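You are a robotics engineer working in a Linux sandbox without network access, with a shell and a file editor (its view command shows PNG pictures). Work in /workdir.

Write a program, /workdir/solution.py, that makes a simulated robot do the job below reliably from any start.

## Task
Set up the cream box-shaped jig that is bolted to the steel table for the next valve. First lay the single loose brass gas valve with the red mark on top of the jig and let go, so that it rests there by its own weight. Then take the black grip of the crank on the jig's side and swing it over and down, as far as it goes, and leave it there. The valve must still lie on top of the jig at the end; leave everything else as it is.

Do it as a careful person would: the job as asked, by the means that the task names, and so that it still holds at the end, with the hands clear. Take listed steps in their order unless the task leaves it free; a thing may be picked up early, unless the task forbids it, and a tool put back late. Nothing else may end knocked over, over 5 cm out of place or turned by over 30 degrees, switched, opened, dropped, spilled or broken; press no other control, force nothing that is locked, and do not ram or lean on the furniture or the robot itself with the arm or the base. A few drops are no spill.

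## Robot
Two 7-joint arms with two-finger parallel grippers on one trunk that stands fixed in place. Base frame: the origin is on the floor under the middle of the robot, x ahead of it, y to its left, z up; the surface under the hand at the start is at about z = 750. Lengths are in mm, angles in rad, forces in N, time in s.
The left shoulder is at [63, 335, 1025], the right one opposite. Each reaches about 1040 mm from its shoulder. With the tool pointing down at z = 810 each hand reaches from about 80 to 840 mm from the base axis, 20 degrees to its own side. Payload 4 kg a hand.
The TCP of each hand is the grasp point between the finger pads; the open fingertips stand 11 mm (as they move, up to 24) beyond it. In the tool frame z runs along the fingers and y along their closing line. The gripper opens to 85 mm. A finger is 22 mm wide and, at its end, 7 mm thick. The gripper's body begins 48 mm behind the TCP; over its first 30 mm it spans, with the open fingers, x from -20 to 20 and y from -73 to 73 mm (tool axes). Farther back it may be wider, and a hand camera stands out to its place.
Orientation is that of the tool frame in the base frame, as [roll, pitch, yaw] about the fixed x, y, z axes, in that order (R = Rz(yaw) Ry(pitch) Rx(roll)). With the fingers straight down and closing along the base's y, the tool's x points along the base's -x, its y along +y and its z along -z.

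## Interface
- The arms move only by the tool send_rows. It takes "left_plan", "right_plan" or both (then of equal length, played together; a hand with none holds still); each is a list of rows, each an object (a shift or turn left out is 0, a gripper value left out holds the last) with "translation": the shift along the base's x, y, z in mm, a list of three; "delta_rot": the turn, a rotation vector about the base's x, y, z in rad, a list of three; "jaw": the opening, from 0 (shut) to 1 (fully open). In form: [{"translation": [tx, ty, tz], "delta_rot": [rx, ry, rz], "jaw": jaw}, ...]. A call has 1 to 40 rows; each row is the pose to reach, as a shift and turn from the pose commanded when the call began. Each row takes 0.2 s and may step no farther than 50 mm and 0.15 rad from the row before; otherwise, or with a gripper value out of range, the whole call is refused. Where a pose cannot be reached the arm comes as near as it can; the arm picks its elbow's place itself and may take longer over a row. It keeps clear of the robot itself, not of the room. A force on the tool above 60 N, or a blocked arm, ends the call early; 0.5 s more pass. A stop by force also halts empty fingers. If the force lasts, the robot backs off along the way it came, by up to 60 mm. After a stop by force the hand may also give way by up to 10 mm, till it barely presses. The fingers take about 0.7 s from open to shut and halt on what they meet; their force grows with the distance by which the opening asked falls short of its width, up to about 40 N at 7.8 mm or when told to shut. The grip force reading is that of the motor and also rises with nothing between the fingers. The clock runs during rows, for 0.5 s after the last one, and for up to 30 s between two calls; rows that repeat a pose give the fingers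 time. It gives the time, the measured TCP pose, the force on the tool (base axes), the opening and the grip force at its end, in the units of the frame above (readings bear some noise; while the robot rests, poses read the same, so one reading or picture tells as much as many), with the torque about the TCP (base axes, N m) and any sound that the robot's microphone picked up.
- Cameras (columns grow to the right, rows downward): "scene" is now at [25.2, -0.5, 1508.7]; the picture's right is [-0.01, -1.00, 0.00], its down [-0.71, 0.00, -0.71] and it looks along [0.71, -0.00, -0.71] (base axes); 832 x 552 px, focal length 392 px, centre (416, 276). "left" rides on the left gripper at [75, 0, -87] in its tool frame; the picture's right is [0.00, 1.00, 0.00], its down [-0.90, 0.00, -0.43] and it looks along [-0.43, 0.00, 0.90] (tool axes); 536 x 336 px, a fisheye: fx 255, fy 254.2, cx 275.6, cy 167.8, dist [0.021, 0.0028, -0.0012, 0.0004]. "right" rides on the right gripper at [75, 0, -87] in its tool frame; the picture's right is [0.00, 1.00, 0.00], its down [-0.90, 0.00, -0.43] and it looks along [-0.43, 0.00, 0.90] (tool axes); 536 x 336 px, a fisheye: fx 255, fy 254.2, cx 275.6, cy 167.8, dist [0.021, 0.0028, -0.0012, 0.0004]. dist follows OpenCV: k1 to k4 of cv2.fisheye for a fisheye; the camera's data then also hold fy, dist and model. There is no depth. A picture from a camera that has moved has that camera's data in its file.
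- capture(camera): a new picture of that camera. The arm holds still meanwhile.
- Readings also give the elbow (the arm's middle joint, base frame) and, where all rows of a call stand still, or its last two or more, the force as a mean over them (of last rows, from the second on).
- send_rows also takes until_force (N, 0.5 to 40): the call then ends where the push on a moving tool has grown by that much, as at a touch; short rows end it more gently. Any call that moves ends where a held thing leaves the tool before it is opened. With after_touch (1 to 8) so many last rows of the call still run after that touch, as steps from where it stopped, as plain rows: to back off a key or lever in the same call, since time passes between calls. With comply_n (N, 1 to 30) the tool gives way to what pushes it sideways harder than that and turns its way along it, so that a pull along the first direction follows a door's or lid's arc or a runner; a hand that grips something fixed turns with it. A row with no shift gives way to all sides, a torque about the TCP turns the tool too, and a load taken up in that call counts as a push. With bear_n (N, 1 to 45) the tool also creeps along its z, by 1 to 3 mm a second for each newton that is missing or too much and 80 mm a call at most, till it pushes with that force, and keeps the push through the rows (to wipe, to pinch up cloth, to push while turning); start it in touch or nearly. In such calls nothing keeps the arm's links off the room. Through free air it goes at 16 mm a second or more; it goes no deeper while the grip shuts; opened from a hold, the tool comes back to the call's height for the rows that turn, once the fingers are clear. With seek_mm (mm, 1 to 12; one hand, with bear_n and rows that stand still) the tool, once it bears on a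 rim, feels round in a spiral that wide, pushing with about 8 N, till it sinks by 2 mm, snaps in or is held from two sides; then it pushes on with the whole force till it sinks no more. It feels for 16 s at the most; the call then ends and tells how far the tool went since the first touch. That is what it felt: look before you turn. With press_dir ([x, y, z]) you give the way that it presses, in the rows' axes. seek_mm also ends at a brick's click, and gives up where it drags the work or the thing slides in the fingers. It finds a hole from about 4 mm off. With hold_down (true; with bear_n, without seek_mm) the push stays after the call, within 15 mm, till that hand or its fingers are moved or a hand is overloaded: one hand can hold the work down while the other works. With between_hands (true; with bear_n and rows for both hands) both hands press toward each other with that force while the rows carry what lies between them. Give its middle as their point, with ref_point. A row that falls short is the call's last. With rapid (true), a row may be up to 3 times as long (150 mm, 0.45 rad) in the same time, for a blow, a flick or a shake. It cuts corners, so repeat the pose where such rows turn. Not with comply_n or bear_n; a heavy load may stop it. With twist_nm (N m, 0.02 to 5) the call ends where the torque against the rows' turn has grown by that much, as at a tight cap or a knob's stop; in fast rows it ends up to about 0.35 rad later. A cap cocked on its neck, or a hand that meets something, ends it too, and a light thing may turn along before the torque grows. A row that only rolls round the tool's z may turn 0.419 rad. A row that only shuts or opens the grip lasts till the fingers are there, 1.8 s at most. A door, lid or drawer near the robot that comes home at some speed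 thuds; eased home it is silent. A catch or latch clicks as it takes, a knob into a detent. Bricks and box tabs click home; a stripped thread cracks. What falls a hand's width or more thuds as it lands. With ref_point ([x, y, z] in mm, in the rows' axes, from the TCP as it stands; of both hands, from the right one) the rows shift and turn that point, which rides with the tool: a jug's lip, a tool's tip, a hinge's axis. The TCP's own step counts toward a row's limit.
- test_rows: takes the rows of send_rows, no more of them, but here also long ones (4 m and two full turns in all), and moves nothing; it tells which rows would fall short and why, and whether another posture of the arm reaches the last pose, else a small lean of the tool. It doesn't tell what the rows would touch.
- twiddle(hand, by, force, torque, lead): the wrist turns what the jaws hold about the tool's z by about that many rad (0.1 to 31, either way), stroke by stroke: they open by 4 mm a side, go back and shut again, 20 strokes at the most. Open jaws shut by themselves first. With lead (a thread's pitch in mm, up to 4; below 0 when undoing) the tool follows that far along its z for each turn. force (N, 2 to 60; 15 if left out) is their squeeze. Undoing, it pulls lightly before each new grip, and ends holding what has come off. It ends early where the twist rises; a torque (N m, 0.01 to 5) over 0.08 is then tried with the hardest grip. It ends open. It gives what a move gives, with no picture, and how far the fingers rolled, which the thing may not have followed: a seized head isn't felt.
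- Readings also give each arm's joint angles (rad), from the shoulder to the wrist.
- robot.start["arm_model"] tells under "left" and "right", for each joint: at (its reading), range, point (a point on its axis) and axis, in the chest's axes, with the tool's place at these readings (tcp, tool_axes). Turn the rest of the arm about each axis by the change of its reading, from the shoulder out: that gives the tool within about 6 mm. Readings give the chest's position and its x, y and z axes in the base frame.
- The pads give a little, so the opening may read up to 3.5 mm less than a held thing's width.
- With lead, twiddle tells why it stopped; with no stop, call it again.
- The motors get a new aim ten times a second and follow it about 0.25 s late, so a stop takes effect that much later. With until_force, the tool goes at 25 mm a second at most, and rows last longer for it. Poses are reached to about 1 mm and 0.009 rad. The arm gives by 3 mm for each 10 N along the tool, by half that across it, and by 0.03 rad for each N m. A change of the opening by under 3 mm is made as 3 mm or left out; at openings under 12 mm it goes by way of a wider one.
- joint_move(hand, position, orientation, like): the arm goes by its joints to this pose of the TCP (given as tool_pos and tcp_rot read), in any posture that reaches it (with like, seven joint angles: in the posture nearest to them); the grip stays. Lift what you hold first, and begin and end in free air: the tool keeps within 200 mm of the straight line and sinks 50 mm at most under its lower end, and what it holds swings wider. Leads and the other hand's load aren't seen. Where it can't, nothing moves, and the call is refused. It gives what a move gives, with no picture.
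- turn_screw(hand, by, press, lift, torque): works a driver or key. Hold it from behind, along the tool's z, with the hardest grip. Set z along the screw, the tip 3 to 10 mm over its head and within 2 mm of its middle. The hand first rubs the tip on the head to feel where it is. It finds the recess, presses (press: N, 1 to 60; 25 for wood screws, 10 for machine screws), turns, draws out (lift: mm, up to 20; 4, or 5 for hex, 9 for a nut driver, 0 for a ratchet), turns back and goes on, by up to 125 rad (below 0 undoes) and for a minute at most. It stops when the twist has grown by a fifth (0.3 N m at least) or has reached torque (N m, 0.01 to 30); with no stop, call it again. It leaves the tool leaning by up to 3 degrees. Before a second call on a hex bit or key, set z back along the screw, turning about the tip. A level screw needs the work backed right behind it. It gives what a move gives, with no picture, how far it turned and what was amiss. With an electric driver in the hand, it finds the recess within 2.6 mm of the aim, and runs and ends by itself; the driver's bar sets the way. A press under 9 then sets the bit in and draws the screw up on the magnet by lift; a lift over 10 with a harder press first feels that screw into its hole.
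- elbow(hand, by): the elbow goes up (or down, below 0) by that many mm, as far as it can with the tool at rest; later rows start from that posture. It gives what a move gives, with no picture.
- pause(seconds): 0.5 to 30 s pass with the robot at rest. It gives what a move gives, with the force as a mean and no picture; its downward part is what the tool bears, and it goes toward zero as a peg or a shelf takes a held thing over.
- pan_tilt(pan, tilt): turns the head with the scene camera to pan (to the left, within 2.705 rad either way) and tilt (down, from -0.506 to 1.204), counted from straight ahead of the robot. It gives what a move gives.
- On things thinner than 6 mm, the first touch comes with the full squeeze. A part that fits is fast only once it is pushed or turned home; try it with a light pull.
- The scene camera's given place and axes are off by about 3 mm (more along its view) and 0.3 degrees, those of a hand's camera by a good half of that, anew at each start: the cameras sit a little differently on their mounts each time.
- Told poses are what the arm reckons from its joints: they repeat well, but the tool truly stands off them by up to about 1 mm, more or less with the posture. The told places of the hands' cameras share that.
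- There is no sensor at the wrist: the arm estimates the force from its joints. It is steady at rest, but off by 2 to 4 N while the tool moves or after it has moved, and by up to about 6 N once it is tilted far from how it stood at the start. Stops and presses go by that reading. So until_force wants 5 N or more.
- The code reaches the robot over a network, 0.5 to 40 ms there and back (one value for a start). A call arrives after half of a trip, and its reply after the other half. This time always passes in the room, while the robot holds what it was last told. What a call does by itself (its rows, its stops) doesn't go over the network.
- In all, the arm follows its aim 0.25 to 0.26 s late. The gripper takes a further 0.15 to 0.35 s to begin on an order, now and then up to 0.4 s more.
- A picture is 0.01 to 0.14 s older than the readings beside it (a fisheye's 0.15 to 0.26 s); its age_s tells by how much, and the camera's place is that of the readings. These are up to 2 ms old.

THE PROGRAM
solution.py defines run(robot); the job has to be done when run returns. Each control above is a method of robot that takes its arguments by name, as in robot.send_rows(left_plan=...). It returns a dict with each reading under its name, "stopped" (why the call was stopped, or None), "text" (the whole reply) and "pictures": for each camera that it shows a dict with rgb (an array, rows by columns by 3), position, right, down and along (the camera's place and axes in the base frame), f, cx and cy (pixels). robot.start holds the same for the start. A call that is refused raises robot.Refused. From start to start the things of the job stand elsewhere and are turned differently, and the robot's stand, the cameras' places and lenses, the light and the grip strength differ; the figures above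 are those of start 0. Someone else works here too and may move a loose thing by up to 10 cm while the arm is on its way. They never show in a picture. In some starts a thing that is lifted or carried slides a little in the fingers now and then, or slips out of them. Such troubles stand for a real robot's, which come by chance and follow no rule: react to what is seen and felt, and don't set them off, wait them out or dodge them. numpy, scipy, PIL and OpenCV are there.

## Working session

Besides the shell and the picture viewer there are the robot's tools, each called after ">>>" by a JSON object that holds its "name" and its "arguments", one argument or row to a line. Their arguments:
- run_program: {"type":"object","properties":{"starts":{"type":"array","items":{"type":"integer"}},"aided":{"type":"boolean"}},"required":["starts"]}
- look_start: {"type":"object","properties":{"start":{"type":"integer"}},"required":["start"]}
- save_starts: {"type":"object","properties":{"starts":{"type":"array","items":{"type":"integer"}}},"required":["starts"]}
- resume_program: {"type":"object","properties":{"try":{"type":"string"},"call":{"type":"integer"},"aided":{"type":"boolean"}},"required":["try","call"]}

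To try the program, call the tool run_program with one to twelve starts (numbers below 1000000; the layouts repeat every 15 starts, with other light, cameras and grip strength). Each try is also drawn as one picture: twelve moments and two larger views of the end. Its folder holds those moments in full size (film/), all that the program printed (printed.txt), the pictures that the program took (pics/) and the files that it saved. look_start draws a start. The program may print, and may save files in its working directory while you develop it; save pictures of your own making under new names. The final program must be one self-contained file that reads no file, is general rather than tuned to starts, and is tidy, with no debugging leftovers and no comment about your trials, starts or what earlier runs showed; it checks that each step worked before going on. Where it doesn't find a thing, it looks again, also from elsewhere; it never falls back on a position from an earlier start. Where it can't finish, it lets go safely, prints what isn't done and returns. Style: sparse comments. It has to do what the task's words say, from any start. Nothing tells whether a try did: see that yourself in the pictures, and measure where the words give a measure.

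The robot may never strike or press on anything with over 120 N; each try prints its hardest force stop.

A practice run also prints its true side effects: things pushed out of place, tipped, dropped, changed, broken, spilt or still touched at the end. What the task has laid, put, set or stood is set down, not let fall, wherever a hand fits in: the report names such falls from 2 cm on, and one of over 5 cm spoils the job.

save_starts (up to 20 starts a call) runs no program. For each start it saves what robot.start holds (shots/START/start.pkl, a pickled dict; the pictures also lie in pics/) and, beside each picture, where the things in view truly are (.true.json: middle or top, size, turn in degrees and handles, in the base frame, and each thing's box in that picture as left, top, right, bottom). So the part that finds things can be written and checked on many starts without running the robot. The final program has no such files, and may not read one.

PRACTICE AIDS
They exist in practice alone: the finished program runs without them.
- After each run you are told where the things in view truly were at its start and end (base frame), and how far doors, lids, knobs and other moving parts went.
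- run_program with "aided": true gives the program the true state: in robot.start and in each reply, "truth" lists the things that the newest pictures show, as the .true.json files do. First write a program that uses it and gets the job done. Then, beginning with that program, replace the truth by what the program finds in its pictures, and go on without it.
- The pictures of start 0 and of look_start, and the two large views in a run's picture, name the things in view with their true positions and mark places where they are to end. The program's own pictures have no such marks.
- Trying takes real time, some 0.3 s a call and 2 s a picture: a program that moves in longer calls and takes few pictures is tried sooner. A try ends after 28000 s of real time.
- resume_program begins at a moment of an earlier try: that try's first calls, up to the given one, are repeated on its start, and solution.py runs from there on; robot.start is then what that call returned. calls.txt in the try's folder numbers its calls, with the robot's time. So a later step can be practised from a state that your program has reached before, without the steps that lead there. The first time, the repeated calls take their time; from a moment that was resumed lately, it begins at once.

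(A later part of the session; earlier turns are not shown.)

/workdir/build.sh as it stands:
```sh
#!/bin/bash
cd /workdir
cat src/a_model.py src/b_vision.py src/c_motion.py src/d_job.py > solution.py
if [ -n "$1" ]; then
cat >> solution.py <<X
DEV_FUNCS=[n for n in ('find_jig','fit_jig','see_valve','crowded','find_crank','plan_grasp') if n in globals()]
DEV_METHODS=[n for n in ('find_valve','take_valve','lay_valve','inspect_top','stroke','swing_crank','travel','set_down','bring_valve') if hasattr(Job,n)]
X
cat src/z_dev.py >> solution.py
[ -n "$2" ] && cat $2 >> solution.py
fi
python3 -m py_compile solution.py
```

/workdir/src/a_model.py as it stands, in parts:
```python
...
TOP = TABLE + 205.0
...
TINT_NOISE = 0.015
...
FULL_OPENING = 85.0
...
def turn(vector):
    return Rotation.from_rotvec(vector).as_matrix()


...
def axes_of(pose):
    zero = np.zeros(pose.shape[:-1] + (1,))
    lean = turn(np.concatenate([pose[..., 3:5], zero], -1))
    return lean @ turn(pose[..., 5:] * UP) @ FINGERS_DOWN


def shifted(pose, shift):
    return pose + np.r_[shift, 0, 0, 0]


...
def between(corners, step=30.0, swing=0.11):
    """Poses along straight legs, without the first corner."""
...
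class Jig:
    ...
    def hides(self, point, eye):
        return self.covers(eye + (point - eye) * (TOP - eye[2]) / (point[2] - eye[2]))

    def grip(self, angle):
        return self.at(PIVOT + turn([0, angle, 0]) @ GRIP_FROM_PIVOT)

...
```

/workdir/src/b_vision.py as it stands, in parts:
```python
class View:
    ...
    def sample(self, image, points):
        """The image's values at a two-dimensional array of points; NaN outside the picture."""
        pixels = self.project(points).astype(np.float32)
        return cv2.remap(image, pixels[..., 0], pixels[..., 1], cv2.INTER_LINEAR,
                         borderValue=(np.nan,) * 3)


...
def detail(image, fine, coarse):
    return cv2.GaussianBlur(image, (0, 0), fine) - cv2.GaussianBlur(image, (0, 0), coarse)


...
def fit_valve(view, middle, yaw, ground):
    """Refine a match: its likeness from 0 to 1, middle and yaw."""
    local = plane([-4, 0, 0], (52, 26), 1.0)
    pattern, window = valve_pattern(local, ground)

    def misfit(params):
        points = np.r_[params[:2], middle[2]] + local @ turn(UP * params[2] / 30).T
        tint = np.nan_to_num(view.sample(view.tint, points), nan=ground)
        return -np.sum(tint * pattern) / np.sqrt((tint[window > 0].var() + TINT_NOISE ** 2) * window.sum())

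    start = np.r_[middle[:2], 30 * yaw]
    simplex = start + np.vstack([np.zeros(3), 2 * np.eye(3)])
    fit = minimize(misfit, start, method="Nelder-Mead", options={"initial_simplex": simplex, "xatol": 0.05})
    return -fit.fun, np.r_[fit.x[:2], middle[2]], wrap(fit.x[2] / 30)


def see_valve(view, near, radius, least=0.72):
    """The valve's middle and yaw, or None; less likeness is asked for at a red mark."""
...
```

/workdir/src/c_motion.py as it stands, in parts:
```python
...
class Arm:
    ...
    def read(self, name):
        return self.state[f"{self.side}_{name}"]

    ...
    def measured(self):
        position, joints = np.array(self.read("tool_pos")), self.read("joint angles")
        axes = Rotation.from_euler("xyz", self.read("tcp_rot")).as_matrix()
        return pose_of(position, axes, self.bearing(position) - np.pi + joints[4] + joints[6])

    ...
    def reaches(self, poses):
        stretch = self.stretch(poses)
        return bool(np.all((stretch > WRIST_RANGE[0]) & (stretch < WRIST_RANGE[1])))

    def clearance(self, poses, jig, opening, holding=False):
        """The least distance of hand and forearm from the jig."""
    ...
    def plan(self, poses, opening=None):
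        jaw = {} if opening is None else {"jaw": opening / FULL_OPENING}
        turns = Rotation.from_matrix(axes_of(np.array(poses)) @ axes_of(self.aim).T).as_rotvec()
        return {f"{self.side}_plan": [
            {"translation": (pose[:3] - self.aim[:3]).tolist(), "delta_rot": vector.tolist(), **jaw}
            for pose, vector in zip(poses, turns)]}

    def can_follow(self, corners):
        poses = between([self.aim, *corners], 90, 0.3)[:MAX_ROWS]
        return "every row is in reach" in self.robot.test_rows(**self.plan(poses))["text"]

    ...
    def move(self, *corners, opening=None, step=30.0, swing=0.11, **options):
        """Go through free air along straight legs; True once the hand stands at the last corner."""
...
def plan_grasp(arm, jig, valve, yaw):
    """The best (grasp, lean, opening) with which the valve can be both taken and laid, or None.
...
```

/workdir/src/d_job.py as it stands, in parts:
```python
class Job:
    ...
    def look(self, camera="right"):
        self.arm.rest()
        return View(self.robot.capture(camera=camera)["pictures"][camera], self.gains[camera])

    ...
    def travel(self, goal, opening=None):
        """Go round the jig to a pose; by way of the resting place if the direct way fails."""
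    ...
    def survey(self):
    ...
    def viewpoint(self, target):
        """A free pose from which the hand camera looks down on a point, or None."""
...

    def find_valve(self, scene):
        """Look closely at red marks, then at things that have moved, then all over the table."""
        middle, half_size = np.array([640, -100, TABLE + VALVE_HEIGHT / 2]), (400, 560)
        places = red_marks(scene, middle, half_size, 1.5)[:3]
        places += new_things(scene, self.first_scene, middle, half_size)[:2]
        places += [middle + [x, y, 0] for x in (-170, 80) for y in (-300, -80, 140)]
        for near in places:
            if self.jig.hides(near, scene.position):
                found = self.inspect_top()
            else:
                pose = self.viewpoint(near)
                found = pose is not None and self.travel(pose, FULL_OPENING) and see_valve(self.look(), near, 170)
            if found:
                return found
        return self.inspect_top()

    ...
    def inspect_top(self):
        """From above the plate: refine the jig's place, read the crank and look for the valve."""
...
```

>>> {"name": "run_program", "arguments": {
  "starts": [60,61,63,65,66,67,70,72,73,74,71,68],
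  "aided": true
}}

```text
start 60: the program ran to its end; ended at 138 s after 78 calls; force stops 0; side effects: none; picture: runs/015_start60/film.png
truly, at the start (base frame, mm): red-dot gas valve middle [645.0, -281.0, 763.0], turned 35.0 degrees; bolted assembly jig middle [706.0, 170.0, 858.0], turned 0.0 degrees; assembly jig crank middle [765.0, 52.0, 912.0], turned to -0.0 degrees (shut 0.0, open 100.0); table fan blades middle [460.0, 570.0, 1089.0], turned to -0.0 degrees (shut 0.0, open 360.0); table fan middle [460.0, 583.0, 1015.0], turned 0.0 degrees; air screwdriver middle [544.0, -86.0, 766.0], turned 15.0 degrees
truly, at the end (base frame, mm): red-dot gas valve middle [659.0, 143.0, 968.0], turned 39.0 degrees; bolted assembly jig middle [706.0, 170.0, 858.0], turned 0.0 degrees; assembly jig crank middle [865.0, 88.0, 876.0], turned to 100.0 degrees (shut 0.0, open 100.0); five-valve manifold middle [614.0, -669.0, 806.0], turned 72.0 degrees
truly, parts that move: assembly jig crank turns from 0 (shut) to 100 (open) degrees: -0 at the start, -0 to 100 on the way, 100 at the end; table fan blades turns from 0 (shut) to 360 (open) degrees: -0 at the start, -0 to -0 on the way, -0 at the end

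start 61: the program ran to its end; ended at 197 s after 113 calls; force stops 0; side effects: none; picture: runs/015_start61/film.png
truly, at the start (base frame, mm): red-dot gas valve middle [517.0, -262.0, 763.0], turned -89.0 degrees; bolted assembly jig middle [706.0, 120.0, 858.0], turned 0.0 degrees; assembly jig crank middle [765.0, 2.0, 912.0], turned to -0.0 degrees (shut 0.0, open 100.0); table fan blades middle [460.0, 520.0, 1089.0], turned to -0.0 degrees (shut 0.0, open 360.0); table fan middle [460.0, 533.0, 1015.0], turned 0.0 degrees; air screwdriver middle [544.0, -136.0, 766.0], turned 15.0 degrees
truly, at the end (base frame, mm): red-dot gas valve middle [665.0, 95.0, 968.0], turned -145.0 degrees; bolted assembly jig middle [706.0, 120.0, 858.0], turned 0.0 degrees; assembly jig crank middle [865.0, 38.0, 876.0], turned to 100.0 degrees (shut 0.0, open 100.0); five-valve manifold middle [614.0, -719.0, 806.0], turned 72.0 degrees; table fan blades middle [460.0, 520.0, 1089.0], turned to -0.0 degrees (shut 0.0, open 360.0)
truly, parts that move: assembly jig crank turns from 0 (shut) to 100 (open) degrees: -0 at the start, -0 to 100 on the way, 100 at the end; table fan blades turns from 0 (shut) to 360 (open) degrees: -0 at the start, -0 to -0 on the way, -0 at the end
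  > take_valve None
  > travel False
  > lay_valve False

start 63: the program ran to its end; ended at 191 s after 112 calls; force stops 0; side effects: none; picture: runs/015_start63/film.png
truly, at the start (base frame, mm): red-dot gas valve middle [508.0, -318.0, 763.0], turned 122.0 degrees; bolted assembly jig middle [706.0, 120.0, 858.0], turned 0.0 degrees; assembly jig crank middle [765.0, 2.0, 912.0], turned to -0.0 degrees (shut 0.0, open 100.0); table fan blades middle [460.0, 520.0, 1089.0], turned to -0.0 degrees (shut 0.0, open 360.0); table fan middle [460.0, 533.0, 1015.0], turned 0.0 degrees
truly, at the end (base frame, mm): red-dot gas valve middle [661.0, 102.0, 967.0], turned 36.0 degrees; bolted assembly jig middle [706.0, 120.0, 858.0], turned 0.0 degrees; assembly jig crank middle [865.0, 38.0, 876.0], turned to 100.0 degrees (shut 0.0, open 100.0); five-valve manifold middle [614.0, -719.0, 806.0], turned 72.0 degrees; table fan blades middle [460.0, 520.0, 1089.0], turned to -0.0 degrees (shut 0.0, open 360.0)
truly, parts that move: assembly jig crank turns from 0 (shut) to 100 (open) degrees: -0 at the start, -0 to 100 on the way, 100 at the end; table fan blades turns from 0 (shut) to 360 (open) degrees: -0 at the start, -0 to -0 on the way, -0 at the end
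  > crowded True
  > travel False
  > lay_valve False
  > travel False
  > lay_valve False

start 65: the program ran to its end; ended at 142 s after 74 calls; force stops 0; side effects: none; picture: runs/015_start65/film.png
truly, at the start (base frame, mm): red-dot gas valve middle [495.0, -225.0, 763.0], turned -83.0 degrees; bolted assembly jig middle [706.0, 170.0, 858.0], turned 0.0 degrees; assembly jig crank middle [765.0, 52.0, 912.0], turned to -0.0 degrees (shut 0.0, open 100.0); table fan blades middle [460.0, 570.0, 1089.0], turned to -0.0 degrees (shut 0.0, open 360.0); table fan middle [460.0, 583.0, 1015.0], turned 0.0 degrees
truly, at the end (base frame, mm): red-dot gas valve middle [660.0, 151.0, 968.0], turned -141.0 degrees; bolted assembly jig middle [706.0, 170.0, 858.0], turned 0.0 degrees; assembly jig crank middle [865.0, 88.0, 876.0], turned to 100.0 degrees (shut 0.0, open 100.0); five-valve manifold middle [614.0, -669.0, 806.0], turned 72.0 degrees
truly, parts that move: assembly jig crank turns from 0 (shut) to 100 (open) degrees: -0 at the start, -0 to 100 on the way, 100 at the end; table fan blades turns from 0 (shut) to 360 (open) degrees: -0 at the start, -0 to -0 on the way, -0 at the end

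start 66: the program ran to its end; ended at 130 s after 69 calls; force stops 0; side effects: none; picture: runs/015_start66/film.png
truly, at the start (base frame, mm): red-dot gas valve middle [609.0, -312.0, 763.0], turned 180.0 degrees; bolted assembly jig middle [706.0, 70.0, 858.0], turned 0.0 degrees; assembly jig crank middle [765.0, -48.0, 912.0], turned to -0.0 degrees (shut 0.0, open 100.0); table fan blades middle [460.0, 470.0, 1089.0], turned to -0.0 degrees (shut 0.0, open 360.0); table fan middle [460.0, 483.0, 1015.0], turned 0.0 degrees; air screwdriver middle [544.0, -186.0, 766.0], turned 15.0 degrees
truly, at the end (base frame, mm): red-dot gas valve middle [676.0, 61.0, 968.0], turned -148.0 degrees; bolted assembly jig middle [706.0, 70.0, 858.0], turned 0.0 degrees; assembly jig crank middle [865.0, -12.0, 876.0], turned to 100.0 degrees (shut 0.0, open 100.0); table fan blades middle [460.0, 470.0, 1089.0], turned to -0.0 degrees (shut 0.0, open 360.0); table fan middle [460.0, 483.0, 1015.0], turned 0.0 degrees; five-valve manifold middle [614.0, -769.0, 806.0], turned 72.0 degrees
truly, parts that move: assembly jig crank turns from 0 (shut) to 100 (open) degrees: -0 at the start, -0 to 100 on the way, 100 at the end; table fan blades turns from 0 (shut) to 360 (open) degrees: -0 at the start, -0 to -0 on the way, -0 at the end

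start 67: the program ran to its end; ended at 171 s after 96 calls; force stops 0; side effects: none; picture: runs/015_start67/film.png
truly, at the start (base frame, mm): red-dot gas valve middle [491.0, -230.0, 763.0], turned -70.0 degrees; bolted assembly jig middle [706.0, 170.0, 858.0], turned 0.0 degrees; assembly jig crank middle [765.0, 52.0, 912.0], turned to -0.0 degrees (shut 0.0, open 100.0); table fan blades middle [460.0, 570.0, 1089.0], turned to -0.0 degrees (shut 0.0, open 360.0); table fan middle [460.0, 583.0, 1015.0], turned 0.0 degrees
truly, at the end (base frame, mm): red-dot gas valve middle [677.0, 151.0, 968.0], turned -141.0 degrees; bolted assembly jig middle [706.0, 170.0, 858.0], turned 0.0 degrees; assembly jig crank middle [865.0, 88.0, 876.0], turned to 100.0 degrees (shut 0.0, open 100.0); five-valve manifold middle [614.0, -669.0, 806.0], turned 72.0 degrees
truly, parts that move: assembly jig crank turns from 0 (shut) to 100 (open) degrees: -0 at the start, -0 to 100 on the way, 100 at the end; table fan blades turns from 0 (shut) to 360 (open) degrees: -0 at the start, -0 to -0 on the way, -0 at the end
  > travel False
  > lay_valve False
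  > crowded True

start 70: the program ran to its end; ended at 139 s after 74 calls; force stops 0; side effects: none; picture: runs/015_start70/film.png
truly, at the start (base frame, mm): red-dot gas valve middle [660.0, -302.0, 763.0], turned -179.0 degrees; bolted assembly jig middle [706.0, 170.0, 858.0], turned 0.0 degrees; assembly jig crank middle [765.0, 52.0, 912.0], turned to -0.0 degrees (shut 0.0, open 100.0); table fan blades middle [460.0, 570.0, 1089.0], turned to -0.0 degrees (shut 0.0, open 360.0); table fan middle [460.0, 583.0, 1015.0], turned 0.0 degrees; air screwdriver middle [544.0, -86.0, 766.0], turned 15.0 degrees
truly, at the end (base frame, mm): red-dot gas valve middle [668.0, 150.0, 968.0], turned -142.0 degrees; bolted assembly jig middle [706.0, 170.0, 858.0], turned 0.0 degrees; assembly jig crank middle [865.0, 88.0, 876.0], turned to 100.0 degrees (shut 0.0, open 100.0); five-valve manifold middle [614.0, -669.0, 806.0], turned 72.0 degrees
truly, parts that move: assembly jig crank turns from 0 (shut) to 100 (open) degrees: -0 at the start, -0 to 100 on the way, 100 at the end; table fan blades turns from 0 (shut) to 360 (open) degrees: -0 at the start, -0 to -0 on the way, -0 at the end

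start 72: the program ran to its end; ended at 141 s after 74 calls; force stops 0; side effects: none; picture: runs/015_start72/film.png
truly, at the start (base frame, mm): red-dot gas valve middle [489.0, -197.0, 763.0], turned 157.0 degrees; bolted assembly jig middle [656.0, 270.0, 858.0], turned 0.0 degrees; assembly jig crank middle [715.0, 152.0, 912.0], turned to -0.0 degrees (shut 0.0, open 100.0); air screwdriver middle [494.0, 14.0, 766.0], turned 15.0 degrees
truly, at the end (base frame, mm): red-dot gas valve middle [620.0, 250.0, 968.0], turned -134.0 degrees; bolted assembly jig middle [656.0, 270.0, 858.0], turned 0.0 degrees; assembly jig crank middle [815.0, 188.0, 876.0], turned to 100.0 degrees (shut 0.0, open 100.0); five-valve manifold middle [564.0, -569.0, 806.0], turned 72.0 degrees; five-valve manifold middle [625.0, -615.0, 806.0], turned 73.0 degrees
truly, parts that move: assembly jig crank turns from 0 (shut) to 100 (open) degrees: -0 at the start, -0 to 100 on the way, 100 at the end

start 73: the program ran to its end; ended at 142 s after 75 calls; force stops 0; side effects: none; picture: runs/015_start73/film.png
truly, at the start (base frame, mm): red-dot gas valve middle [545.0, -323.0, 763.0], turned -19.0 degrees; bolted assembly jig middle [706.0, 120.0, 858.0], turned 0.0 degrees; assembly jig crank middle [765.0, 2.0, 912.0], turned to -0.0 degrees (shut 0.0, open 100.0); table fan blades middle [460.0, 520.0, 1089.0], turned to -0.0 degrees (shut 0.0, open 360.0); table fan middle [460.0, 533.0, 1015.0], turned 0.0 degrees; air screwdriver middle [544.0, -136.0, 766.0], turned 15.0 degrees
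truly, at the end (base frame, mm): red-dot gas valve middle [669.0, 107.0, 968.0], turned 35.0 degrees; bolted assembly jig middle [706.0, 120.0, 858.0], turned 0.0 degrees; assembly jig crank middle [865.0, 38.0, 876.0], turned to 100.0 degrees (shut 0.0, open 100.0); five-valve manifold middle [614.0, -719.0, 806.0], turned 72.0 degrees; table fan blades middle [460.0, 520.0, 1089.0], turned to -0.0 degrees (shut 0.0, open 360.0)
truly, parts that move: assembly jig crank turns from 0 (shut) to 100 (open) degrees: -0 at the start, -0 to 100 on the way, 100 at the end; table fan blades turns from 0 (shut) to 360 (open) degrees: -0 at the start, -0 to -0 on the way, -0 at the end

start 74: the program ran to its end; ended at 141 s after 74 calls; force stops 0; side effects: none; picture: runs/015_start74/film.png
truly, at the start (base frame, mm): red-dot gas valve middle [550.0, -159.0, 763.0], turned -153.0 degrees; bolted assembly jig middle [656.0, 270.0, 858.0], turned 0.0 degrees; assembly jig crank middle [715.0, 152.0, 912.0], turned to -0.0 degrees (shut 0.0, open 100.0); air screwdriver middle [494.0, 14.0, 766.0], turned 15.0 degrees
truly, at the end (base frame, mm): red-dot gas valve middle [628.0, 255.0, 968.0], turned -134.0 degrees; bolted assembly jig middle [656.0, 270.0, 858.0], turned 0.0 degrees; assembly jig crank middle [815.0, 188.0, 876.0], turned to 100.0 degrees (shut 0.0, open 100.0); five-valve manifold middle [564.0, -569.0, 806.0], turned 72.0 degrees; five-valve manifold middle [625.0, -615.0, 806.0], turned 73.0 degrees
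truly, parts that move: assembly jig crank turns from 0 (shut) to 100 (open) degrees: -0 at the start, -0 to 100 on the way, 100 at the end

start 71: the program ran to its end; ended at 132 s after 71 calls; force stops 0; side effects: none; picture: runs/015_start71/film.png
truly, at the start (base frame, mm): red-dot gas valve middle [393.0, -337.0, 763.0], turned -21.0 degrees; bolted assembly jig middle [706.0, 70.0, 858.0], turned 0.0 degrees; assembly jig crank middle [765.0, -48.0, 912.0], turned to -0.0 degrees (shut 0.0, open 100.0); table fan blades middle [460.0, 470.0, 1089.0], turned to -0.0 degrees (shut 0.0, open 360.0); table fan middle [460.0, 483.0, 1015.0], turned 0.0 degrees; air screwdriver middle [544.0, -186.0, 766.0], turned 15.0 degrees
truly, at the end (base frame, mm): red-dot gas valve middle [676.0, 48.0, 968.0], turned 32.0 degrees; bolted assembly jig middle [706.0, 70.0, 858.0], turned 0.0 degrees; assembly jig crank middle [865.0, -12.0, 876.0], turned to 100.0 degrees (shut 0.0, open 100.0); table fan blades middle [460.0, 470.0, 1089.0], turned to -0.0 degrees (shut 0.0, open 360.0); table fan middle [460.0, 483.0, 1015.0], turned 0.0 degrees; five-valve manifold middle [614.0, -769.0, 806.0], turned 72.0 degrees
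truly, parts that move: assembly jig crank turns from 0 (shut) to 100 (open) degrees: -0 at the start, -0 to 100 on the way, 100 at the end; table fan blades turns from 0 (shut) to 360 (open) degrees: -0 at the start, -0 to -0 on the way, -0 at the end

start 68: the program ran to its end; ended at 144 s after 74 calls; force stops 0; side effects: none; picture: runs/015_start68/film.png
truly, at the start (base frame, mm): red-dot gas valve middle [785.0, -186.0, 763.0], turned 99.0 degrees; bolted assembly jig middle [706.0, 70.0, 858.0], turned 0.0 degrees; assembly jig crank middle [765.0, -48.0, 912.0], turned to -0.0 degrees (shut 0.0, open 100.0); table fan blades middle [460.0, 470.0, 1089.0], turned to -0.0 degrees (shut 0.0, open 360.0); table fan middle [460.0, 483.0, 1015.0], turned 0.0 degrees; air screwdriver middle [544.0, -186.0, 766.0], turned 15.0 degrees
truly, at the end (base frame, mm): red-dot gas valve middle [665.0, 57.0, 968.0], turned 33.0 degrees; bolted assembly jig middle [706.0, 70.0, 858.0], turned 0.0 degrees; assembly jig crank middle [865.0, -12.0, 876.0], turned to 100.0 degrees (shut 0.0, open 100.0); table fan blades middle [460.0, 470.0, 1089.0], turned to -0.0 degrees (shut 0.0, open 360.0); table fan middle [460.0, 483.0, 1015.0], turned 0.0 degrees; five-valve manifold middle [614.0, -769.0, 806.0], turned 72.0 degrees
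truly, parts that move: assembly jig crank turns from 0 (shut) to 100 (open) degrees: -0 at the start, -0 to 100 on the way, 100 at the end; table fan blades turns from 0 (shut) to 360 (open) degrees: -0 at the start, -0 to -0 on the way, -0 at the end
```

```bash
cd /workdir; for s in 61 63 67; do echo == $s; grep -n -B5 -A0 -E "take_valve None|travel False" runs/015_start$s/log.txt | cut -c1-300 ; done
```

```text
== 61
19-15 25.2 send_ 10 [519.6, -270.7, 777.1] F [2.5, 0.0, -1.1] w 44.5 0.1 q [-0.8, 1.2, -1.1, 1.7, 0.6, 0.8, 1.2]  V[517.0, -262.0, 763.0] -89.0 t0 C-0.0
20-16 27.0 send_ 1 [519.4, -270.5, 777.1] F [2.4, 0.3, -0.6] w 24.1 37.7 q [-0.8, 1.2, -1.1, 1.7, 0.6, 0.8, 1.2]  V[519.0, -262.0, 763.0] -89.0 t0 C-0.0
21-18 30.4 send_ 8 [520.4, -300.7, 829.6] F [2.1, -0.1, -1.7] w 0.0 22.6 q [-0.9, 1.1, -1.2, 1.7, 0.6, 0.9, 1.3]  V[565.0, -253.0, 763.0] -142.0 t178 C-0.0 stopped in row 8 (right hand): the held thing left the tool; the commanded pose is now the measured one
22-19 31.7 send_ 1 [520.3, -300.6, 829.6] F [2.1, -0.2, -1.7] w 43.9 0.0 q [-0.9, 1.1, -1.2, 1.7, 0.6, 0.9, 1.3]  V[569.0, -251.0, 763.0] -141.0 t180 C-0.0
23-21 33.4 send_ 1 [520.3, -300.6, 829.5] F [2.0, -0.1, -1.7] w 43.9 0.1 q [-0.9, 1.1, -1.2, 1.7, 0.6, 0.9, 1.3]  V[569.0, -251.0, 763.0] -141.0 t180 C-0.0
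24:  > take_valve None
--
40-34 50.1 send_ 10 [562.7, -256.4, 777.2] F [1.4, -0.5, -1.1] w 44.5 0.1 q [-0.4, 0.8, -0.5, 2.1, 0.9, -0.1, -0.1]  V[569.0, -251.0, 763.0] -141.0 t180 C-0.0
41-35 51.8 send_ 1 [562.7, -256.4, 777.5] F [1.3, -0.3, -1.0] w 24.1 38.5 q [-0.4, 0.8, -0.5, 2.1, 0.9, -0.1, -0.1]  V[570.0, -252.0, 763.0] -142.0 t180 C-0.0
42-37 54.9 send_ 8 [539.3, -275.2, 829.3] F [0.8, -1.1, -0.8] w 24.1 37.7 q [-0.6, 0.7, -0.7, 2.1, 0.9, 0.1, -0.1]  V[546.0, -271.0, 815.0] -142.0 t180 C-0.0
43-  > take_valve 0.524
44-39 56.7 send_ 27 [522.9, -256.6, 934.1] F [1.7, -0.1, -0.4] w 0.0 26.2 q [-0.9, 0.6, -1.2, 2.1, 0.7, 0.4, -0.0]  V[660.0, -195.0, 769.0] -150.0 t174 C-0.0 heard: thud stopped in row 7 (right hand): the held thing left the tool; the commanded pose is now the measured one
45:  > travel False
== 63
24-19 26.2 send_ 10 [519.1, -400.1, 782.5] F [0.3, -1.6, 0.0] w 36.0 0.0 q [0.7, 0.8, 0.8, 2.1, -0.7, 0.1, -0.4]  V[525.0, -408.0, 763.0] 127.0 t0 C-0.0
25-20 27.3 send_ 1 [519.1, -400.0, 782.6] F [0.1, -1.4, -0.1] w 24.0 43.5 q [0.7, 0.8, 0.8, 2.1, -0.7, 0.1, -0.4]  V[526.0, -408.0, 763.0] 127.0 t0 C-0.0
26-22 30.2 send_ 7 [501.0, -375.4, 829.4] F [0.5, -1.2, -1.7] w 24.0 43.4 q [0.9, 0.8, 1.0, 2.2, -0.7, 0.3, -0.4]  V[508.0, -383.0, 810.0] 127.0 t0 C-0.0
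27-  > take_valve 0.524
28-24 35.4 send_ 29 [580.0, -124.3, 1024.2] F [-0.8, -1.0, -0.5] w 0.0 35.2 q [0.6, 0.3, 0.5, 1.7, -0.5, 0.7, 0.7]  V[504.0, -210.0, 769.0] -155.0 t129 C-0.0 heard: thud stopped in row 24 (right hand): the held thing left the tool; the commanded pose is now the measured one
29:  > travel False
--
46-37 52.1 send_ 9 [481.0, -228.8, 777.5] F [0.9, -0.2, 0.0] w 44.0 0.1 q [0.0, 0.6, -0.3, 2.3, -0.6, -0.3, 0.6]  V[489.0, -227.0, 763.0] -169.0 t180 C-0.0
47-38 54.0 send_ 1 [481.0, -228.9, 777.6] F [0.9, -0.1, 0.4] w 24.0 44.1 q [0.0, 0.6, -0.3, 2.3, -0.6, -0.3, 0.6]  V[489.0, -227.0, 763.0] -169.0 t180 C-0.0
48-40 57.1 send_ 8 [455.5, -232.6, 832.4] F [0.0, -0.1, -1.5] w 24.0 43.9 q [0.2, 0.4, -0.1, 2.4, -0.7, -0.1, 0.7]  V[463.0, -231.0, 818.0] -169.0 t180 C-0.0
49-  > take_valve 0.436
50-42 58.6 send_ 27 [455.7, -232.1, 918.6] F [-0.6, 0.6, 0.0] w 0.0 35.3 q [0.5, 0.2, 0.4, 2.3, -0.5, 0.3, 0.7]  V[576.0, -181.0, 764.0] 69.0 t90 C-0.0 stopped in row 6 (right hand): the held thing left the tool; the commanded pose is now the measured one
51:  > travel False
== 67
19-15 23.7 send_ 10 [491.2, -226.5, 777.8] F [-1.0, 0.9, 1.9] w 44.0 0.1 q [1.2, 1.1, 1.0, 1.9, -0.5, 0.7, -1.3]  V[491.0, -230.0, 763.0] -70.0 t0 C-0.0
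20-16 25.5 send_ 1 [491.0, -226.1, 777.9] F [-0.8, 0.6, 1.2] w 24.1 42.7 q [1.2, 1.0, 1.0, 1.9, -0.5, 0.7, -1.3]  V[493.0, -230.0, 763.0] -70.0 t0 C-0.0
21-18 28.6 send_ 8 [481.0, -197.4, 830.1] F [-0.3, -0.1, -2.2] w 24.1 42.4 q [1.3, 1.0, 1.1, 1.8, -0.4, 0.9, -1.3]  V[483.0, -201.0, 815.0] -70.0 t0 C-0.0
22-  > take_valve 0.524
23-20 32.5 send_ 30 [481.3, -197.1, 988.0] F [0.3, 0.4, -1.3] w 0.0 31.6 q [0.8, 0.1, 0.6, 2.0, -0.3, 0.6, 0.4]  V[433.0, -155.0, 777.0] -128.0 t35 C-0.0 heard: thud stopped in row 18 (right hand): the held thing left the tool; the commanded pose is now the measured one
24:  > travel False
```

View /workdir/runs/015_start63/film.png

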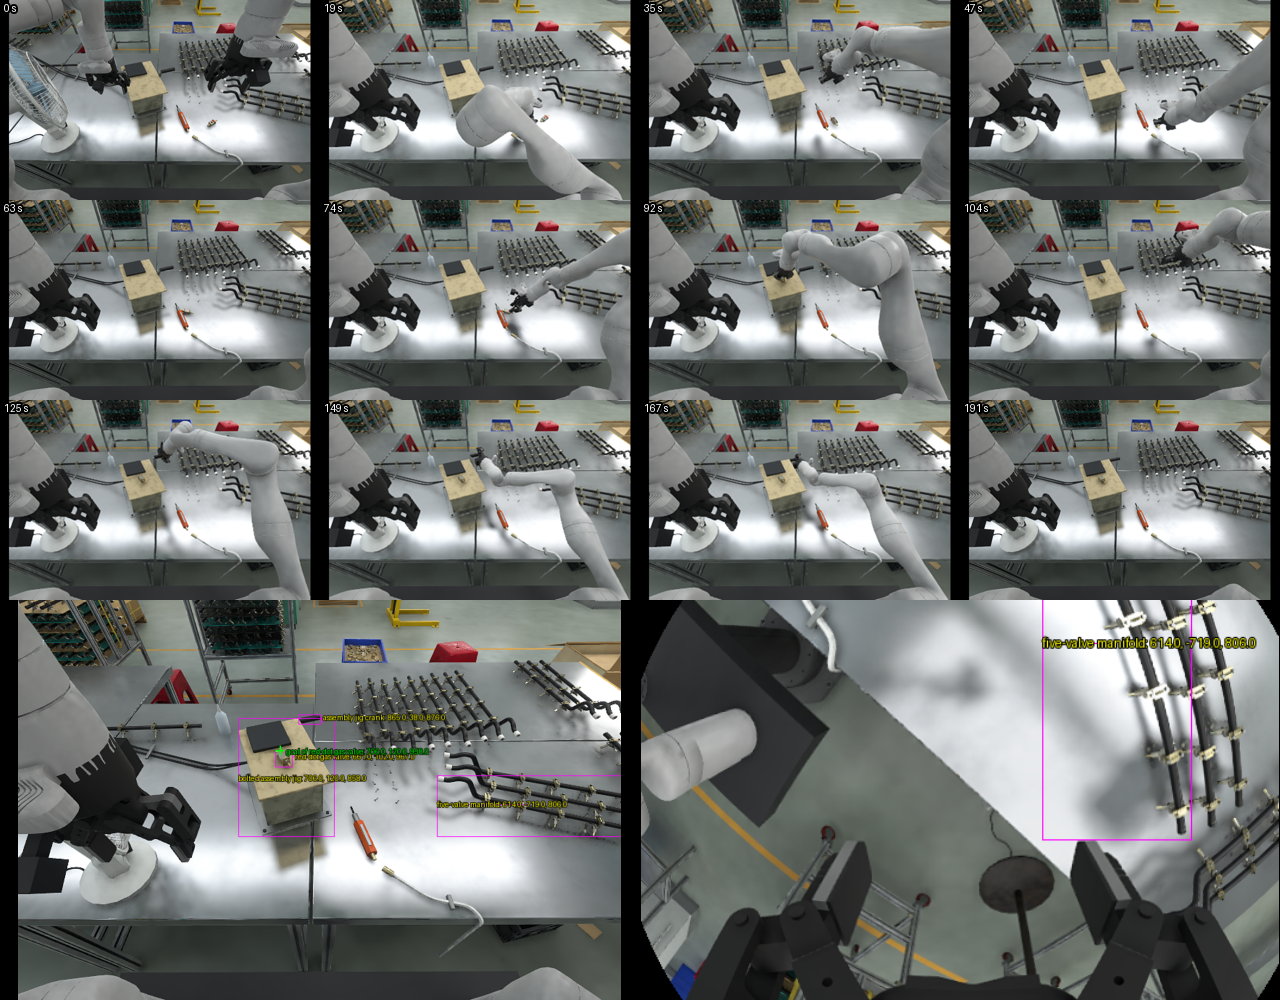

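```bash
cd /workdir; cat > /tmp/rot.py <<'X'


def run(robot):
    job = Job(robot)
    job.survey()
    arm = job.arm
    p0 = arm.aim.copy()
    print('start', p0, arm.read('joint angles'))
    a = p0.copy(); a[5] = p0[5] - 2.6
    print(arm.move(a), arm.measured(), arm.read('joint angles'))
    b = a.copy(); b[5] = a[5] + 3.8
    poses = between([arm.aim, b])
    print(len(poses), arm.can_follow([b]))
    try:
        print(arm.move(b), arm.measured(), arm.read('joint angles'), arm.state['time_s'], arm.state['stopped'])
        print(arm.move(a), arm.measured(), arm.read('joint angles'), arm.state['time_s'], arm.state['stopped'])
    except robot.Refused as e:
        print('refused', e)
X
cat src/a_model.py src/b_vision.py src/c_motion.py src/d_job.py /tmp/rot.py > solution.py; python3 -m py_compile solution.py
```

```text
(no output)
```

>>> {"name": "run_program", "arguments": {
  "starts": [0],
  "aided": true
}}

```text
start 0: the program ran to its end; ended at 30 s after 9 calls; force stops 0; side effects: none; picture: runs/016_start0/film.png
truly, at the start (base frame, mm): red-dot gas valve middle [645.0, -281.0, 763.0], turned 35.0 degrees; bolted assembly jig middle [706.0, 170.0, 858.0], turned 0.0 degrees; assembly jig crank middle [765.0, 52.0, 912.0], turned to -0.0 degrees (shut 0.0, open 100.0); air screwdriver middle [544.0, -86.0, 766.0], turned 15.0 degrees; table fan blades middle [460.0, 570.0, 1089.0], turned to -0.0 degrees (shut 0.0, open 360.0)
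truly, at the end (base frame, mm): red-dot gas valve middle [645.0, -281.0, 763.0], turned 35.0 degrees; bolted assembly jig middle [706.0, 170.0, 858.0], turned 0.0 degrees; assembly jig crank middle [765.0, 52.0, 912.0], turned to -0.0 degrees (shut 0.0, open 100.0); five-valve manifold middle [614.0, -669.0, 806.0], turned 72.0 degrees
truly, parts that move: assembly jig crank turns from 0 (shut) to 100 (open) degrees: -0 at the start, -0 to -0 on the way, -0 at the end; table fan blades turns from 0 (shut) to 360 (open) degrees: -0 at the start, -0 to -0 on the way, -0 at the end
start [ 358.8        -625.5        1104.9           0.           -0.
   -2.35619449] [-0.848, 0.26, -0.087, 1.368, 0.021, 1.517, 1.548]
True [ 3.58400000e+02 -6.25600000e+02  1.10510000e+03  1.55151972e-03
 -2.03207496e-03 -4.95859425e+00] [-0.576, 0.255, 0.284, 1.379, -0.073, 1.517, -0.962]
35 False
True [ 3.58900000e+02 -6.25500000e+02  1.10460000e+03  6.39522775e-04
 -1.45861444e-03 -1.15759265e+00] [-1.004, 0.274, -0.304, 1.363, 0.08, 1.517, 2.69] 22.0 None
True [ 3.58900000e+02 -6.25200000e+02  1.10530000e+03  1.79736604e-03
 -1.05863739e-03 -4.95659325e+00] [-0.593, 0.255, 0.258, 1.377, -0.066, 1.518, -0.967] 29.6 None
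```

```bash
cd /workdir; cat > /tmp/rot.py <<'X'


def run(robot):
    job = Job(robot)
    job.survey()
    arm = job.arm
    p0 = arm.aim.copy()
    a = p0.copy(); a[5] = p0[5] - 2.8
    print(arm.move(a), arm.measured(), arm.read('joint angles'))
    for total in (2.9, 3.4, 3.8):
        b = a.copy(); b[5] = a[5] + total
        for step in (0.3, 0.11):
            poses = between([arm.aim, b], 90, step)
            plan = arm.plan(poses)
            print(total, step, 'wrapped', robot.test_rows(**plan)['text'][:250])
            for row, pose in zip(plan['right_plan'], poses):
                row['delta_rot'] = [0, 0, float(pose[5] - a[5])]
            print(total, step, 'unwrapped', robot.test_rows(**plan)['text'][:250])
    try:
        r = robot.send_rows(**plan)
        print(r['right_joint angles'], r['time_s'], r['stopped'])
    except robot.Refused as e:
        print('refused', e)
X
cat src/a_model.py src/b_vision.py src/c_motion.py src/d_job.py /tmp/rot.py > solution.py; python3 -m py_compile solution.py
```

```text
(no output)
```

>>> {"name": "run_program", "arguments": {
  "starts": [0],
  "aided": true
}}

```text
start 0: the program ran to its end; ended at 23 s after 19 calls; force stops 0; side effects: none; picture: runs/017_start0/film.png
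truly, at the start (base frame, mm): red-dot gas valve middle [645.0, -281.0, 763.0], turned 35.0 degrees; bolted assembly jig middle [706.0, 170.0, 858.0], turned 0.0 degrees; assembly jig crank middle [765.0, 52.0, 912.0], turned to -0.0 degrees (shut 0.0, open 100.0); air screwdriver middle [544.0, -86.0, 766.0], turned 15.0 degrees; table fan blades middle [460.0, 570.0, 1089.0], turned to -0.0 degrees (shut 0.0, open 360.0)
truly, at the end (base frame, mm): red-dot gas valve middle [645.0, -281.0, 763.0], turned 35.0 degrees; bolted assembly jig middle [706.0, 170.0, 858.0], turned 0.0 degrees; assembly jig crank middle [765.0, 52.0, 912.0], turned to -0.0 degrees (shut 0.0, open 100.0); five-valve manifold middle [614.0, -669.0, 806.0], turned 72.0 degrees
truly, parts that move: assembly jig crank turns from 0 (shut) to 100 (open) degrees: -0 at the start, -0 to -0 on the way, -0 at the end; table fan blades turns from 0 (shut) to 360 (open) degrees: -0 at the start, -0 to -0 on the way, -0 at the end
True [ 3.59000000e+02 -6.25200000e+02  1.10510000e+03 -2.49319251e-03
 -5.66156509e-04 -5.16159106e+00] [-0.555, 0.253, 0.307, 1.382, -0.075, 1.515, -1.161]
2.9 0.3 wrapped every row is in reach
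2.9 0.3 unwrapped every row is in reach
2.9 0.11 wrapped every row is in reach
2.9 0.11 unwrapped every row is in reach
3.4 0.3 wrapped right hand would fall short: row 12 (row 12: joint 6, 7 at its end (1 is at the shoulder); short by 1.0 mm and 0.105 rad; another posture of the arm reaches the last pose)
3.4 0.3 unwrapped every row is in reach
3.4 0.11 wrapped right hand would fall short: row 29, 30, 31 (row 29: joint 6, 7 at its end (1 is at the shoulder); short by 2.0 mm and 0.314 rad; another posture of the arm reaches the last pose)
3.4 0.11 unwrapped every row is in reach
3.8 0.3 wrapped right hand would fall short: row 11, 12 (row 11: joint 6, 7 at its end (1 is at the shoulder); short by 1.0 mm and 0.297 rad; another posture of the arm reaches the last pose)
3.8 0.3 unwrapped every row is in reach
3.8 0.11 wrapped right hand would fall short: row 29, 30, 31, 32 (row 29: joint 6, 7 at its end (1 is at the shoulder); short by 2.0 mm and 0.349 rad; another posture of the arm reaches the last pose)
3.8 0.11 unwrapped every row is in reach
[-0.995, 0.272, -0.288, 1.365, 0.075, 1.517, 2.496] 23.0 None
```

```bash
cd /workdir; python3 - <<'X'
import re
def sub(path, old, new):
    s = open(path).read()
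    assert s.count(old) == 1, (path, old, s.count(old))
    open(path, 'w').write(s.replace(old, new))

sub('src/a_model.py', '''def shifted(pose, shift):''', '''def turns_from(start, poses):
    """Rotation vectors from one pose to a run of poses, continuous beyond a half turn."""
    turns = Rotation.from_matrix(axes_of(np.array(poses)) @ axes_of(start).T).as_rotvec()
    for before, vector in zip(turns, turns[1:]):
        if np.linalg.norm(vector - before) > np.pi:
            vector *= 1 - 2 * np.pi / np.linalg.norm(vector)
    return turns


def shifted(pose, shift):''')
sub('src/c_motion.py', '''        turns = Rotation.from_matrix(axes_of(np.array(poses)) @ axes_of(self.aim).T).as_rotvec()
''', '')
sub('src/c_motion.py', 'for pose, vector in zip(poses, turns)]}', 'for pose, vector in zip(poses, turns_from(self.aim, poses))]}')
sub('src/d_job.py', '''            if self.jig.hides(near, scene.position):
                found = self.inspect_top()
            else:
                pose = self.viewpoint(near)
                found = pose is not None and self.travel(pose, FULL_OPENING) and see_valve(self.look(), near, 170)
            if found:
''', '''            found = self.inspect_top() if self.jig.hides(near, scene.position) else self.inspect_table(near)
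            if found:
''')
sub('src/d_job.py', '''    def find_valve(self, scene):''', '''    def inspect_table(self, near):
        pose = self.viewpoint(near)
        if pose is None or not self.travel(pose, FULL_OPENING):
            return None
        return see_valve(self.look(), near, 170)

    def find_valve(self, scene):''')
sub('src/b_vision.py', '''    fit = minimize(misfit, start, method="Nelder-Mead", options={"initial_simplex": simplex, "xatol": 0.05})
''', '''    fit = minimize(misfit, start, method="Nelder-Mead",
                   options={"initial_simplex": simplex, "xatol": 0.05})
''')
X
./build.sh; awk 'length>104{print FILENAME":"FNR": "length": "$0}' solution.py; python3 -m pyflakes solution.py 2>&1 | head; python3 - <<'X'
import re, ast, collections
s=open('/workdir/solution.py').read()
t=ast.parse(s)
names=[n.name for n in ast.walk(t) if isinstance(n,(ast.FunctionDef,ast.ClassDef))]+[x.id for n in t.body if isinstance(n,ast.Assign) for x in n.targets]
print([n for n in names if len(re.findall(r'\b'+n+r'\b',s))<2])
import sys; sys.path.insert(0,'/workdir')
import solution as S, numpy as np
a=np.array([0,0,0,0.3,-0.4,-4.5]); b=np.array([100,0,0,-0.4,0.2,0.2])
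P=S.between([a,b]); T=S.turns_from(a,P)
print(np.linalg.norm(T,axis=1).round(2)); print(np.abs(S.turn(T)@S.axes_of(a)-S.axes_of(P)).max(), np.linalg.norm(np.diff(T,axis=0),axis=1).max())
X
```

```text
solution.py:282: 109:     now, then = (detail(np.sqrt(np.nan_to_num(v.sample(v.rgb, grid)) + 10), 0.8, 4) for v in (view, earlier))
solution.py:324: 107:         return -np.sum(tint * pattern) / np.sqrt((tint[window > 0].var() + TINT_NOISE ** 2) * window.sum())
solution.py:619: 107:             if cost < best_cost and arm.reaches(pose) and arm.clearance(pose, self.jig, FULL_OPENING) > 35:
solution.py:636: 108:             found = self.inspect_top() if self.jig.hides(near, scene.position) else self.inspect_table(near)
solution.py:724: 107:             if found and found[0][2] > TOP and (attempt > 6 or not plan_grasp(self.arm, self.jig, *found)):
solution.py:754: 105:         """Turn the crank on, the hand turning with it: "free", "stop", or None if it was not gripped."""
python3.13: No module named pyflakes
[]
[0.09 0.19 0.28 0.37 0.46 0.56 0.65 0.74 0.84 0.93 1.02 1.11 1.21 1.3
 1.39 1.48 1.58 1.67 1.76 1.85 1.94 2.03 2.12 2.22 2.31 2.4  2.49 2.58
 2.67 2.76 2.84 2.93 3.02 3.11 3.2  3.28 3.37 3.45 3.54 3.62 3.71 3.79
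 3.87 3.95 4.03 4.11 4.19 4.26 4.34 4.41 4.48 4.55]
1.1102230246251565e-15 0.19669995044218277
```

```bash
cd /workdir; python3 - <<'X'
def sub(path, old, new):
    s = open(path).read()
    assert s.count(old) == 1, (path, old, s.count(old))
    open(path, 'w').write(s.replace(old, new))
sub('src/b_vision.py', '''    now, then = (detail(np.sqrt(np.nan_to_num(v.sample(v.rgb, grid)) + 10), 0.8, 4) for v in (view, earlier))
''', '''    images = (np.nan_to_num(each.sample(each.rgb, grid)) for each in (view, earlier))
    now, then = (detail(np.sqrt(image + 10), 0.8, 4) for image in images)
''')
sub('src/b_vision.py', '''        return -np.sum(tint * pattern) / np.sqrt((tint[window > 0].var() + TINT_NOISE ** 2) * window.sum())
''', '''        spread = (tint[window > 0].var() + TINT_NOISE ** 2) * window.sum()
        return -np.sum(tint * pattern) / np.sqrt(spread)
''')
sub('src/d_job.py', '''            if cost < best_cost and arm.reaches(pose) and arm.clearance(pose, self.jig, FULL_OPENING) > 35:
                best, best_cost = pose, cost
''', '''            if cost < best_cost and arm.reaches(pose):
                if arm.clearance(pose, self.jig, FULL_OPENING) > 35:
                    best, best_cost = pose, cost
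''')
sub('src/d_job.py', '''            found = self.inspect_top() if self.jig.hides(near, scene.position) else self.inspect_table(near)
''', '''            on_jig = self.jig.hides(near, scene.position)
            found = self.inspect_top() if on_jig else self.inspect_table(near)
''')
sub('src/d_job.py', '''            if found and found[0][2] > TOP and (attempt > 6 or not plan_grasp(self.arm, self.jig, *found)):
''', '''            on_jig = found and found[0][2] > TOP
            if on_jig and (attempt > 6 or not plan_grasp(self.arm, self.jig, *found)):
''')
sub('src/d_job.py', '''"""Turn the crank on, the hand turning with it: "free", "stop", or None if it was not gripped."""''',
 '''"""Turn the crank on, the hand turning with it: "free", "stop", or None without a grip."""''')
X
./build.sh dev
```

```text
(no output)
```

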